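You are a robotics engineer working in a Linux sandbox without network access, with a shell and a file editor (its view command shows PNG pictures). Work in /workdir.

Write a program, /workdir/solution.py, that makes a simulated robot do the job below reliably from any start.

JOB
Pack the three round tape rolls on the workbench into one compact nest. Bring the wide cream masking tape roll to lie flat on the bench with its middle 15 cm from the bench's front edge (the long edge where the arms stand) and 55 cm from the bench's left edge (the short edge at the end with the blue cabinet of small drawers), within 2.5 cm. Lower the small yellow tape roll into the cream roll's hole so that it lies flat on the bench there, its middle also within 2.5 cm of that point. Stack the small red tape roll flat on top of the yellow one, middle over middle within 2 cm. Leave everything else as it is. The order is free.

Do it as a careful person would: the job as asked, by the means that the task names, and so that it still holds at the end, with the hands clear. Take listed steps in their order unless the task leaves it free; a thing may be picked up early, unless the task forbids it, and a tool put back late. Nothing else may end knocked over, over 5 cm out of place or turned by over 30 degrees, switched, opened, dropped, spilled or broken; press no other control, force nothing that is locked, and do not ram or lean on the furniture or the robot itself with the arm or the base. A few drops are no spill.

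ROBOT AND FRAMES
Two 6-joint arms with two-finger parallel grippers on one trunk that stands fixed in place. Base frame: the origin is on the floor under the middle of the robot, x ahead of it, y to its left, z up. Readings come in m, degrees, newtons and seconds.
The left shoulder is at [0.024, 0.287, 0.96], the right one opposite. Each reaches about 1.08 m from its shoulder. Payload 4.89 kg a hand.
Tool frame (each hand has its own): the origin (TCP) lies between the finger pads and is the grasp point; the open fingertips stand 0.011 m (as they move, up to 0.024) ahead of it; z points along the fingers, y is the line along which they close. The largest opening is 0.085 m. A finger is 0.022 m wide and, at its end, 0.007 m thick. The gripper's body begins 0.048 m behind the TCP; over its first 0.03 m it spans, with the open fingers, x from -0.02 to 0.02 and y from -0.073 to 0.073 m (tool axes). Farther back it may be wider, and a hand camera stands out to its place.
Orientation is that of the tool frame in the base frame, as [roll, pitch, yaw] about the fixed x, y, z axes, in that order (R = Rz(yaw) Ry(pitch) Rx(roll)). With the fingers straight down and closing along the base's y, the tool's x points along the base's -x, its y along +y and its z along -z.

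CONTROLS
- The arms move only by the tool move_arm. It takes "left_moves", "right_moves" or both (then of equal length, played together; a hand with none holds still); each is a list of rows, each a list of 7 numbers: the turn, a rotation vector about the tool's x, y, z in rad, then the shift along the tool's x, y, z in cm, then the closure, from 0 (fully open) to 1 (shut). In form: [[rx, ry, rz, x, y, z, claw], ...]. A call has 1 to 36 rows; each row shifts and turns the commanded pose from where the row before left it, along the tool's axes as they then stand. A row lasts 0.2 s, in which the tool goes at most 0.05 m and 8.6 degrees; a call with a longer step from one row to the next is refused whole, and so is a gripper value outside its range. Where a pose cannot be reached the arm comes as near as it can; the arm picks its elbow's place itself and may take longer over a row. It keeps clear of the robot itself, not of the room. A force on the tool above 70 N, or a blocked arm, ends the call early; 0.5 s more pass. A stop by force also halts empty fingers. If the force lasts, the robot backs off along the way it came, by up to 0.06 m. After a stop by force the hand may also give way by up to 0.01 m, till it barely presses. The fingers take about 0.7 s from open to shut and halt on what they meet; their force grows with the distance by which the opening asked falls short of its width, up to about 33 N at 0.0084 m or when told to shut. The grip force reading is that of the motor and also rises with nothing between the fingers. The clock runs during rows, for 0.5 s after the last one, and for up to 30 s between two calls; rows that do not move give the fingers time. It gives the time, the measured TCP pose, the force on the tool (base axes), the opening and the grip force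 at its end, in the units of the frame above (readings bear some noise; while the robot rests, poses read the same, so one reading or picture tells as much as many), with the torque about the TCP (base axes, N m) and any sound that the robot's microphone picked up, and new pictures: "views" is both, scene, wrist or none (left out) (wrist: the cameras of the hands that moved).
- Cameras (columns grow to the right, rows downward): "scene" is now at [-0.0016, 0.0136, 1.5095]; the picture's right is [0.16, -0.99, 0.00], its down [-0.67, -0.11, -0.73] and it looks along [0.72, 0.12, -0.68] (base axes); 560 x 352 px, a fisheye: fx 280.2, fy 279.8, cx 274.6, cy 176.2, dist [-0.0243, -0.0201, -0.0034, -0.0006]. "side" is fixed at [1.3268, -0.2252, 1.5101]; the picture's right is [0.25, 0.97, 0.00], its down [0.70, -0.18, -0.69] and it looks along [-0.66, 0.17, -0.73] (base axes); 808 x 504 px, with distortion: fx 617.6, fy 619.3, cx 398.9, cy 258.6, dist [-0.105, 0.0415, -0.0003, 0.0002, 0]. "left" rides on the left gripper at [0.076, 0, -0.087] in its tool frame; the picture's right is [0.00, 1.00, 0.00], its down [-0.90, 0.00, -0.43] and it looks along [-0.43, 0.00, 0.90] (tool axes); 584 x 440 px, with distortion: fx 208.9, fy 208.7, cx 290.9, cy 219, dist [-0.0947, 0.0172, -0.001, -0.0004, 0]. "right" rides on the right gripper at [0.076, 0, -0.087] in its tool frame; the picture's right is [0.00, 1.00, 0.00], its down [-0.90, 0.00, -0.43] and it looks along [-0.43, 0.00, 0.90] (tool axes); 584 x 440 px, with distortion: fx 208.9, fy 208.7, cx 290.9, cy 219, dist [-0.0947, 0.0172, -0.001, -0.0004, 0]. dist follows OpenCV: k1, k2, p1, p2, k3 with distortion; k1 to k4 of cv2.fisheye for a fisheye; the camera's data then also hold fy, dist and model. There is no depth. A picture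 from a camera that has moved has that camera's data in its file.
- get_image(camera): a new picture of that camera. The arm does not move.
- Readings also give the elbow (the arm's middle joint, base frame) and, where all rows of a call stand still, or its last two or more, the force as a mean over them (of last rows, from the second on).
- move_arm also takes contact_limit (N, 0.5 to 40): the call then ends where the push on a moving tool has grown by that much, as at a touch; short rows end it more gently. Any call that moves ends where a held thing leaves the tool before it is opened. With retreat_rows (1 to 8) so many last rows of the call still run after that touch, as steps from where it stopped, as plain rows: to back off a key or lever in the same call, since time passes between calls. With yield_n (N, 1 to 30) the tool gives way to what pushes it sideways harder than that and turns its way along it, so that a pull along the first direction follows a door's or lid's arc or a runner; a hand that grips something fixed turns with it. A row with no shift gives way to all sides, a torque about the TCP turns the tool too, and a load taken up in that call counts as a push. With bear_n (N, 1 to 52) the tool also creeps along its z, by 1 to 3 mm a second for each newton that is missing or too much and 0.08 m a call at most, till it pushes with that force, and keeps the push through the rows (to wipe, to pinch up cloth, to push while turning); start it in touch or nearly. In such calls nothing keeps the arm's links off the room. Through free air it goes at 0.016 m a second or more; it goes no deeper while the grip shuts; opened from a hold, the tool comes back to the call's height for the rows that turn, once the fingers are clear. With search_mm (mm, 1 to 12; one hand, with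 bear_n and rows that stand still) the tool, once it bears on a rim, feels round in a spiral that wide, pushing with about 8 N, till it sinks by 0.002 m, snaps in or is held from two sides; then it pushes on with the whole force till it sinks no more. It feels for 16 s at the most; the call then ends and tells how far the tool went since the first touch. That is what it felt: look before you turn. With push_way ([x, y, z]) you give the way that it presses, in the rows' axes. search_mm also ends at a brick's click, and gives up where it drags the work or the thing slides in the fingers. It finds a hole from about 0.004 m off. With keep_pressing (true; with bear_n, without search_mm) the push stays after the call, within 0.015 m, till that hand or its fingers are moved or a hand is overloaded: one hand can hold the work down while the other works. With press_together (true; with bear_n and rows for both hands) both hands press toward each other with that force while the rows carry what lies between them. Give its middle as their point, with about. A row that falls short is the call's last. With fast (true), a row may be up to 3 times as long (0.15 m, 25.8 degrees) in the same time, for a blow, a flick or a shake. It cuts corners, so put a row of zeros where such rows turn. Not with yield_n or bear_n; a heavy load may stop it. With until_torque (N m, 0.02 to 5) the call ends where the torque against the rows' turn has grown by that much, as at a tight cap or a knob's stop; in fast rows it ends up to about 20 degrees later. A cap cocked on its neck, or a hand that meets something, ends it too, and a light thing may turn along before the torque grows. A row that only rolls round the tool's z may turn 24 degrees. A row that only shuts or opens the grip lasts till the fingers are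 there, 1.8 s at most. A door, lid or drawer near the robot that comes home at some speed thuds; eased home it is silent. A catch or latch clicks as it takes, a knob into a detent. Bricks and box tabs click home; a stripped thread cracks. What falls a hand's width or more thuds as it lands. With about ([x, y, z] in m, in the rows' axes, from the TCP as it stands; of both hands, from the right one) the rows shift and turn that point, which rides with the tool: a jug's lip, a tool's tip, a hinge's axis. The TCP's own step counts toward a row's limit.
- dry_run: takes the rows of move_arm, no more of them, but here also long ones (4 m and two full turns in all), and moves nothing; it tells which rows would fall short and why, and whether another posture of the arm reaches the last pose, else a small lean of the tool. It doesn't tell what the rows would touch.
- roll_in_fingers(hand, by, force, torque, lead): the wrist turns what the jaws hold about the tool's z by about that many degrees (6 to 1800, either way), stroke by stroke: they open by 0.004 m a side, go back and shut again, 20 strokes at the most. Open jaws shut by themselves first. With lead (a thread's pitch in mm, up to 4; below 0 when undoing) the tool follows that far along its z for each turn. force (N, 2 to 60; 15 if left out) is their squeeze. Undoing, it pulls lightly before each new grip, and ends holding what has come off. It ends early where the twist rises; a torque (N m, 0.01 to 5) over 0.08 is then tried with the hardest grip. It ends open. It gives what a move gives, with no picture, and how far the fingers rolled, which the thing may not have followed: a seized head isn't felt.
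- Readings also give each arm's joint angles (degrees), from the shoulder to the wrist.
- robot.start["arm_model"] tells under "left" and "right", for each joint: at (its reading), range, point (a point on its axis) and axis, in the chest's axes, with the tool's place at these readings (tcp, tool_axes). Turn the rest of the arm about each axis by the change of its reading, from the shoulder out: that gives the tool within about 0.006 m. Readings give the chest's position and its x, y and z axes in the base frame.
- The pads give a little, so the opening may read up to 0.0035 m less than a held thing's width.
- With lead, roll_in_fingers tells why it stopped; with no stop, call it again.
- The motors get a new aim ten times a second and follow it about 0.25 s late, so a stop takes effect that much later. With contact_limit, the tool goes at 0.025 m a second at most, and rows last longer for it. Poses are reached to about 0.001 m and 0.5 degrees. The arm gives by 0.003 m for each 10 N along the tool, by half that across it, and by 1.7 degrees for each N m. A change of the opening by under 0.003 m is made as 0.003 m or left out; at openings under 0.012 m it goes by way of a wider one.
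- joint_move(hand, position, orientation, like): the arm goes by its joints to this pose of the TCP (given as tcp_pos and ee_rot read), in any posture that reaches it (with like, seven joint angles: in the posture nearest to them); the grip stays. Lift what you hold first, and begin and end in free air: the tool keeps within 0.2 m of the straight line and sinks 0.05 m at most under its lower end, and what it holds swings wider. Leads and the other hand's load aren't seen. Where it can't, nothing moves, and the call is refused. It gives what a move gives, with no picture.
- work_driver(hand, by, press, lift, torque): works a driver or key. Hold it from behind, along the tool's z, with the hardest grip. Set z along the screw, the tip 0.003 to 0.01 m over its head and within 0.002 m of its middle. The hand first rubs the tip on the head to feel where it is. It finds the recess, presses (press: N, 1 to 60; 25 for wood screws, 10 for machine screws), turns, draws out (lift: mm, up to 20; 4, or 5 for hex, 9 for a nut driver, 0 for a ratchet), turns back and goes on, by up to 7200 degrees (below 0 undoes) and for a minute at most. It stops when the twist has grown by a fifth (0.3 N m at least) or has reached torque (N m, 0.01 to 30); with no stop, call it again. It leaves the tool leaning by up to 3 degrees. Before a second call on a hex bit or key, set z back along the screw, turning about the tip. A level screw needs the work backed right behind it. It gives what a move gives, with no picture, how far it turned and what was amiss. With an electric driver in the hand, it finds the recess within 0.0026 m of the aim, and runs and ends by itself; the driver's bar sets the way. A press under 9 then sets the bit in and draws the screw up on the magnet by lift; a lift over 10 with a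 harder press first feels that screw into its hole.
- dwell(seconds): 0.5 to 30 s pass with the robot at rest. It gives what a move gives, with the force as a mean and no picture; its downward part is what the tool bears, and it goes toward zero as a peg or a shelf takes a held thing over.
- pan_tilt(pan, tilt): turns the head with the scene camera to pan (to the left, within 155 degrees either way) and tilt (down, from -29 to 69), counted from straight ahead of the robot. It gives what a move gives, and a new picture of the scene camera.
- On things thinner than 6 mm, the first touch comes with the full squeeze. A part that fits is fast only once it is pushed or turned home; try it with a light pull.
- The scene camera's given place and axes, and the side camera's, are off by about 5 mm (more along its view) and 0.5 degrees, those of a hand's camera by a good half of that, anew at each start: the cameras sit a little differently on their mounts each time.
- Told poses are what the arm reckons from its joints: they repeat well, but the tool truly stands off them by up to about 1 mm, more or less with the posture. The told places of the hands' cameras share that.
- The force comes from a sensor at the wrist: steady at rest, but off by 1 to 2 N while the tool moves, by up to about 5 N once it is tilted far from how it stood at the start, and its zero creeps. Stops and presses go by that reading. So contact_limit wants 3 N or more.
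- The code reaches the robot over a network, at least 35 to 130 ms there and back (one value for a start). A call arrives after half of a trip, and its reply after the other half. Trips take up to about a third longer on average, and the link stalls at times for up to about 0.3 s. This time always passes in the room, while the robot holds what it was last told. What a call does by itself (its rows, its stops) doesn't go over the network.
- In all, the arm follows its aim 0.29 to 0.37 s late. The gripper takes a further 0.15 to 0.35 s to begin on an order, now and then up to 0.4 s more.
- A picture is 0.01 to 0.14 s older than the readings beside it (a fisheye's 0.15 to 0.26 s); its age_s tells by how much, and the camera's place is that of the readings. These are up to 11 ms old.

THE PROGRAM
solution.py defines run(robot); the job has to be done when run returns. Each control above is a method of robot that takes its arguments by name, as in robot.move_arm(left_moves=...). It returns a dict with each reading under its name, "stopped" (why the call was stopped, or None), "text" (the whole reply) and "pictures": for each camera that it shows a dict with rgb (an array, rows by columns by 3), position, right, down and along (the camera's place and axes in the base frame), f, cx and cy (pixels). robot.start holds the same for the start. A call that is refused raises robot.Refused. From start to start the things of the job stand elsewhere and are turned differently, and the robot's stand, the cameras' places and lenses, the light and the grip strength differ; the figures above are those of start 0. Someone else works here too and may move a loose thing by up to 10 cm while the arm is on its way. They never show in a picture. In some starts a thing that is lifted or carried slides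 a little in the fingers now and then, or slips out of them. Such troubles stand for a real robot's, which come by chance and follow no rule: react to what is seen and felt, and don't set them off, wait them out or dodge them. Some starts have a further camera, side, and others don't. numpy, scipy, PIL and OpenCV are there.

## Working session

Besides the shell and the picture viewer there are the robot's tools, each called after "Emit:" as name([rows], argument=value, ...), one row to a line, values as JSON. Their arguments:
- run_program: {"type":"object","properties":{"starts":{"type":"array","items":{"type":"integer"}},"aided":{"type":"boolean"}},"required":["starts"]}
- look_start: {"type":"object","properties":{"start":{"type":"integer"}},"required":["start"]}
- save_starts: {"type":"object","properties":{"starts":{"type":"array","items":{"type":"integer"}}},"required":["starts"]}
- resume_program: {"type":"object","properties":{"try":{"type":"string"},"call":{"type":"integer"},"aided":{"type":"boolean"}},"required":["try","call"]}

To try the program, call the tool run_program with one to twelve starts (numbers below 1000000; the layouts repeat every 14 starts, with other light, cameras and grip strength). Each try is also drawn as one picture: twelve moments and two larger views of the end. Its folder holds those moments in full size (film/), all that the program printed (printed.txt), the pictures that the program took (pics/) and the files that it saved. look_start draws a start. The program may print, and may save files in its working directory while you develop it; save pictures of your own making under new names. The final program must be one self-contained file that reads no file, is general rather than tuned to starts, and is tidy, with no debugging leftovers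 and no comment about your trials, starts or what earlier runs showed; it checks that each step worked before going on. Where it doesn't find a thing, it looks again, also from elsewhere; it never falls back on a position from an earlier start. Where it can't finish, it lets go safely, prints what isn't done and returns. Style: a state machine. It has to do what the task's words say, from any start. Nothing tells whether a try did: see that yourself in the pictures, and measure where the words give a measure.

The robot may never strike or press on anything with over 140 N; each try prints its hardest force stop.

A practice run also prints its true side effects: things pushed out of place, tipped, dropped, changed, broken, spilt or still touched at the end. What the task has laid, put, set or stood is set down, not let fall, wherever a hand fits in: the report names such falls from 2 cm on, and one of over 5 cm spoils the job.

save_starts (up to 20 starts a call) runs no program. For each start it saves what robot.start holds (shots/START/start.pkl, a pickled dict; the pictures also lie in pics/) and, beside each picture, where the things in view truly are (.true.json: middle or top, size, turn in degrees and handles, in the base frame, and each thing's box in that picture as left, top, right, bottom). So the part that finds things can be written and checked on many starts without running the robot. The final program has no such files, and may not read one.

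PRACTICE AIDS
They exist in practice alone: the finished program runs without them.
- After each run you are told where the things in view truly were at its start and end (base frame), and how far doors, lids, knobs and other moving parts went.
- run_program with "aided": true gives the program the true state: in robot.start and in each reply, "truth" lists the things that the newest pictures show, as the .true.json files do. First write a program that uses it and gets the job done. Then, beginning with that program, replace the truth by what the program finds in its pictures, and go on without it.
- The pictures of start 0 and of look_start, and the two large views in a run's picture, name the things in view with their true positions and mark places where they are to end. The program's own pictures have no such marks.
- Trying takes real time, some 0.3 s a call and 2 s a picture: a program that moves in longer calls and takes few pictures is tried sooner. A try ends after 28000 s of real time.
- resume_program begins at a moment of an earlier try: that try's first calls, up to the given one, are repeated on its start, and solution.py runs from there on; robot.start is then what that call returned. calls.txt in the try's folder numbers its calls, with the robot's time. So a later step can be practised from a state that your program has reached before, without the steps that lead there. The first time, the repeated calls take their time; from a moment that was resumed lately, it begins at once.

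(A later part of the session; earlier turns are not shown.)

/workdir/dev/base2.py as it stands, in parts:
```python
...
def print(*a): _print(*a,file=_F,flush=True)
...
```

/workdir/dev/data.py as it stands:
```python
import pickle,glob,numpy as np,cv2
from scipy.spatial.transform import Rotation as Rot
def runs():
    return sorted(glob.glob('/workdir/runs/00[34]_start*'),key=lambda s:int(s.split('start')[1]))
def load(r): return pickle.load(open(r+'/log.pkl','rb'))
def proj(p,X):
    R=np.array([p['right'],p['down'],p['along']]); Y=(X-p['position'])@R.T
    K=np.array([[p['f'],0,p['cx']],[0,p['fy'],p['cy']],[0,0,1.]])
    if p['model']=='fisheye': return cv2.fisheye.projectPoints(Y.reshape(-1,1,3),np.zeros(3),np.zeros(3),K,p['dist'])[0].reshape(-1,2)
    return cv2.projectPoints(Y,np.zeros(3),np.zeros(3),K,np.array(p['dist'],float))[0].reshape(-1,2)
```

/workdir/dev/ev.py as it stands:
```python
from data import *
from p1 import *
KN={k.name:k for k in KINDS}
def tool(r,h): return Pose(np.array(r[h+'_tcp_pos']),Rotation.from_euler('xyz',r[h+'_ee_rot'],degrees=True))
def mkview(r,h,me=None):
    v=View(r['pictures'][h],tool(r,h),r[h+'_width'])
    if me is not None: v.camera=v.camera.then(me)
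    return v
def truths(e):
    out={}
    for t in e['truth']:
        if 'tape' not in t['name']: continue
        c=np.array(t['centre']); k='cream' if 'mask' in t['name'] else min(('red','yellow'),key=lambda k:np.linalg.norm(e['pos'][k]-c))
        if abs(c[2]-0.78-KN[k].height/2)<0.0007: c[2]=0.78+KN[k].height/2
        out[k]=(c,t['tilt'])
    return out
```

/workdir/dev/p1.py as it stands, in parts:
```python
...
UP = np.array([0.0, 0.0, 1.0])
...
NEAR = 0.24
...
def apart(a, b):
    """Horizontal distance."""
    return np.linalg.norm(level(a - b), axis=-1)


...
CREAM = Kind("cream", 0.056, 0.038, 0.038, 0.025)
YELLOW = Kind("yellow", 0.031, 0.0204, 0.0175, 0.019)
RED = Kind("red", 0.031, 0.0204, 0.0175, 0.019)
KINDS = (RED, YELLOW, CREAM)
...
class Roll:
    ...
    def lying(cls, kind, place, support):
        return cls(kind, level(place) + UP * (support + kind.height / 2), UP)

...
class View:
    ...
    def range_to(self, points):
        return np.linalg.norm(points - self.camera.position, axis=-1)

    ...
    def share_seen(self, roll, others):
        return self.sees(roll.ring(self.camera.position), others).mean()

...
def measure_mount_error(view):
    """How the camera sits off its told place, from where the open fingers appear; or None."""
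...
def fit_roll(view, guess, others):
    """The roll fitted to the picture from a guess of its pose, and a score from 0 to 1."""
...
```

View /workdir/pics/m.png

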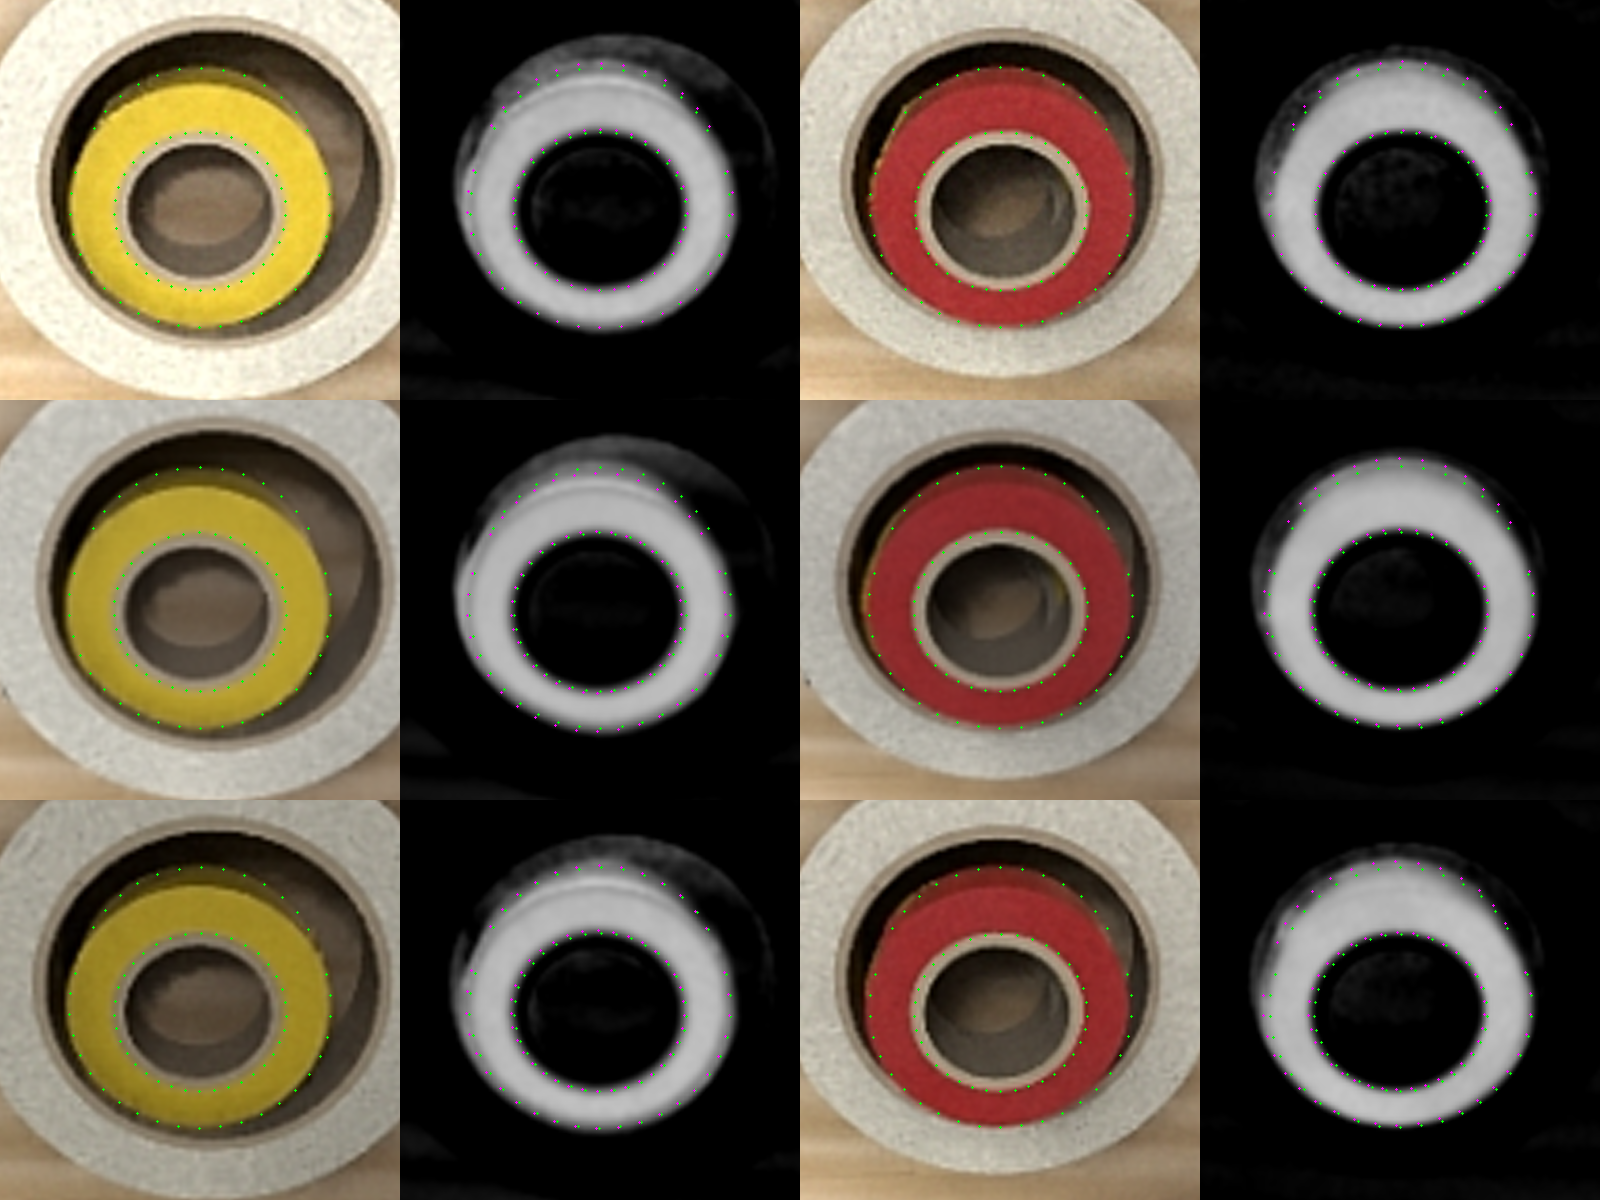

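```bash
cd /workdir/dev; cat > ev_small.py <<'E'
from ev import *
import collections
data=[]
for r in runs():
    L=load(r); me={h:measure_mount_error(mkview(L[0]['r'],h)) for h in('left','right')}
    for e in L:
      for h in('left','right'):
        if h not in e['r']['pictures'] or e['tag'] not in('hover','low','up','check','lifted','carried','survey'): continue
        T=truths(e); v=mkview(e['r'],h,me[h])
        TR={k:Roll(k,T[k.name][0] if k.name in T else e['pos'][k.name],UP) for k in KINDS}
        for k in (RED,YELLOW):
            tr=TR[k]; oth=[x for o,x in TR.items() if o is not k]
            if k.name not in T or v.share_seen(tr,oth)<0.4 or v.range_to(tr.centre)>0.45: continue
            held=e['tag'] in('lifted','carried') and np.linalg.norm(tr.centre-v.tool.position)<0.04
            nest=apart(tr.centre,TR[CREAM].centre)<0.01 and not held
            if nest and k is RED: tr=Roll.lying(k,tr.centre,0.799)
            data.append((v,tr,oth,(k.name[0],'held' if held else 'nest' if nest else 'near' if v.range_to(tr.centre)<NEAR else 'far')))
def maps(v,k,mode):
    R,G,B=(cv2.GaussianBlur(v.picture['rgb'].astype(np.float32),(0,0),0.8)+8).transpose(2,0,1)
    ch=(R if k is RED else G)+15
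    if mode==0: return v.likeness[k]
    if mode<20: return v.likeness[k]*ch/cv2.dilate(ch,np.ones((mode,mode)))
    if mode<40: return v.likeness[k]*np.sqrt(ch/cv2.dilate(ch,np.ones((mode-20,mode-20))))
    w=v.likeness[k]**4+1e-4
    own=cv2.GaussianBlur(ch*w,(0,0),mode-40)/cv2.GaussianBlur(w,(0,0),mode-40)
    return v.likeness[k]*ch/own
for mode in (0,5,7,27,42,43):
    out=collections.defaultdict(list)
    for v,tr,oth,key in data:
        v.contrast[tr.kind]=maps(v,tr.kind,mode); roll,s=fit_roll(v,replace(tr,centre=tr.centre+[0.003,-0.002,0.002]),oth)
        out[key].append([apart(roll.centre,tr.centre)*1e3,(roll.centre-tr.centre)[2]*1e3,roll.tilt,s])
    print('mode',mode)
    for h,o in sorted(out.items()): print('  ',h,len(o),'med',np.median(o,0).round(2),'p95',np.percentile(np.abs(o)[:,:3],95,axis=0).round(1),'s5',np.percentile(np.array(o)[:,3],5).round(2))
E
python3 ev_small.py
```

```text
mode 0
   ('r', 'far') 23 med [ 2.88 -2.22  0.96  1.  ] p95 [4.3 5.7 2. ] s5 0.92
   ('r', 'held') 42 med [0.5  0.68 0.83 0.91] p95 [1.2 1.6 1.8] s5 0.81
   ('r', 'near') 83 med [ 0.72 -0.1   0.35  0.97] p95 [1.5 1.1 0.7] s5 0.94
   ('r', 'nest') 20 med [2.38 3.8  2.87 0.87] p95 [3.1 5.4 3.6] s5 0.82
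   ('y', 'far') 6 med [ 5.64 -5.23  2.1   1.  ] p95 [7.8 6.4 2.8] s5 1.0
   ('y', 'held') 44 med [0.83 0.47 0.68 0.93] p95 [1.6 2.1 2.6] s5 0.89
   ('y', 'near') 84 med [ 0.83 -0.34  0.38  0.98] p95 [1.4 1.5 1. ] s5 0.94
   ('y', 'nest') 40 med [2.   2.43 1.29 0.92] p95 [36.3 16.2  4.4] s5 0.73
mode 5
   ('r', 'far') 23 med [ 4.82 -5.44  1.1   1.  ] p95 [12.6 10.4  2.9] s5 0.92
   ('r', 'held') 42 med [0.57 0.65 1.02 0.93] p95 [1.2 1.8 2.3] s5 0.9
   ('r', 'near') 83 med [ 0.75 -0.31  0.34  0.97] p95 [2.1 1.2 0.7] s5 0.95
   ('r', 'nest') 20 med [0.83 1.12 0.9  0.96] p95 [1.5 1.9 1.5] s5 0.91
   ('y', 'far') 6 med [ 9.29 -8.43  1.96  1.  ] p95 [12.6 11.1  2.7] s5 0.99
   ('y', 'held') 44 med [ 0.72 -0.09  0.59  0.97] p95 [1.1 1.2 1.4] s5 0.92
   ('y', 'near') 84 med [ 0.83 -0.38  0.33  0.98] p95 [1.4 1.4 0.7] s5 0.96
   ('y', 'nest') 40 med [ 1.12 -0.14  0.61  0.94] p95 [2.8 1.9 1.2] s5 0.88
mode 7
   ('r', 'far') 23 med [ 3.55 -3.35  1.11  0.98] p95 [7.4 8.5 2.7] s5 0.92
   ('r', 'held') 42 med [0.49 0.38 0.61 0.95] p95 [1.2 1.1 1.3] s5 0.91
   ('r', 'near') 83 med [ 0.78 -0.4   0.34  0.97] p95 [1.9 1.1 0.7] s5 0.95
   ('r', 'nest') 20 med [0.81 0.99 1.03 0.94] p95 [1.5 2.1 1.9] s5 0.92
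   ('y', 'far') 6 med [ 5.   -4.5   1.68  1.  ] p95 [7.4 6.1 2.1] s5 0.97
   ('y', 'held') 44 med [ 0.74 -0.01  0.54  0.99] p95 [1.1 1.3 1.3] s5 0.93
   ('y', 'near') 84 med [ 0.83 -0.31  0.29  0.97] p95 [1.5 1.3 0.6] s5 0.95
   ('y', 'nest') 40 med [ 1.47 -0.77  0.9   0.91] p95 [4.  3.9 7.7] s5 0.78
mode 27
   ('r', 'far') 23 med [ 3.01 -2.72  1.03  1.  ] p95 [5.8 7.2 2.3] s5 0.92
   ('r', 'held') 42 med [0.5  0.51 0.66 0.92] p95 [1.2 1.3 1.5] s5 0.83
   ('r', 'near') 83 med [ 0.73 -0.26  0.33  0.97] p95 [1.7 1.1 0.7] s5 0.94
   ('r', 'nest') 20 med [1.41 2.11 1.64 0.92] p95 [2.2 3.6 2.6] s5 0.89
   ('y', 'far') 6 med [ 5.34 -4.87  1.79  1.  ] p95 [7.6 6.3 2.4] s5 1.0
   ('y', 'held') 44 med [0.78 0.18 0.79 0.97] p95 [1.4 1.8 1.7] s5 0.92
   ('y', 'near') 84 med [ 0.83 -0.28  0.36  0.98] p95 [1.4 1.4 0.8] s5 0.96
   ('y', 'nest') 40 med [1.14 0.85 0.68 0.94] p95 [9.4 3.8 3.4] s5 0.83
mode 42
   ('r', 'far') 23 med [ 2.2  -1.56  0.84  1.  ] p95 [3.9 5.2 2.1] s5 0.92
   ('r', 'held') 42 med [0.48 0.36 0.62 0.94] p95 [1.2 1.1 1.3] s5 0.85
   ('r', 'near') 83 med [ 0.7  -0.22  0.29  0.97] p95 [1.5 1.  0.6] s5 0.94
   ('r', 'nest') 20 med [0.87 1.21 0.87 0.94] p95 [1.6 2.3 1.6] s5 0.91
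   ('y', 'far') 6 med [ 4.13 -4.16  1.85  1.  ] p95 [5.5 4.7 2.5] s5 1.0
   ('y', 'held') 44 med [0.78 0.21 0.61 0.98] p95 [1.3 1.4 1.6] s5 0.93
   ('y', 'near') 84 med [ 0.83 -0.28  0.31  0.98] p95 [1.4 1.2 0.7] s5 0.96
   ('y', 'nest') 40 med [ 1.03 -0.29  0.92  0.93] p95 [7.9 3.7 2.6] s5 0.85
mode 43
   ('r', 'far') 23 med [ 2.37 -1.67  0.95  1.  ] p95 [4.  5.3 2.1] s5 0.92
   ('r', 'held') 42 med [0.5  0.33 0.62 0.95] p95 [1.2 1.1 1.2] s5 0.89
   ('r', 'near') 83 med [ 0.71 -0.22  0.28  0.97] p95 [1.5 1.  0.6] s5 0.94
   ('r', 'nest') 20 med [0.73 0.96 0.62 0.95] p95 [1.4 2.  1.3] s5 0.92
   ('y', 'far') 6 med [ 3.97 -3.94  1.82  1.  ] p95 [5.2 4.5 2.6] s5 0.97
   ('y', 'held') 44 med [0.76 0.15 0.52 0.99] p95 [1.2 1.3 1.4] s5 0.95
   ('y', 'near') 84 med [ 0.83 -0.28  0.32  0.98] p95 [1.4 1.2 0.7] s5 0.96
   ('y', 'nest') 40 med [ 1.32 -0.57  0.95  0.92] p95 [4.  4.1 5.2] s5 0.82
```

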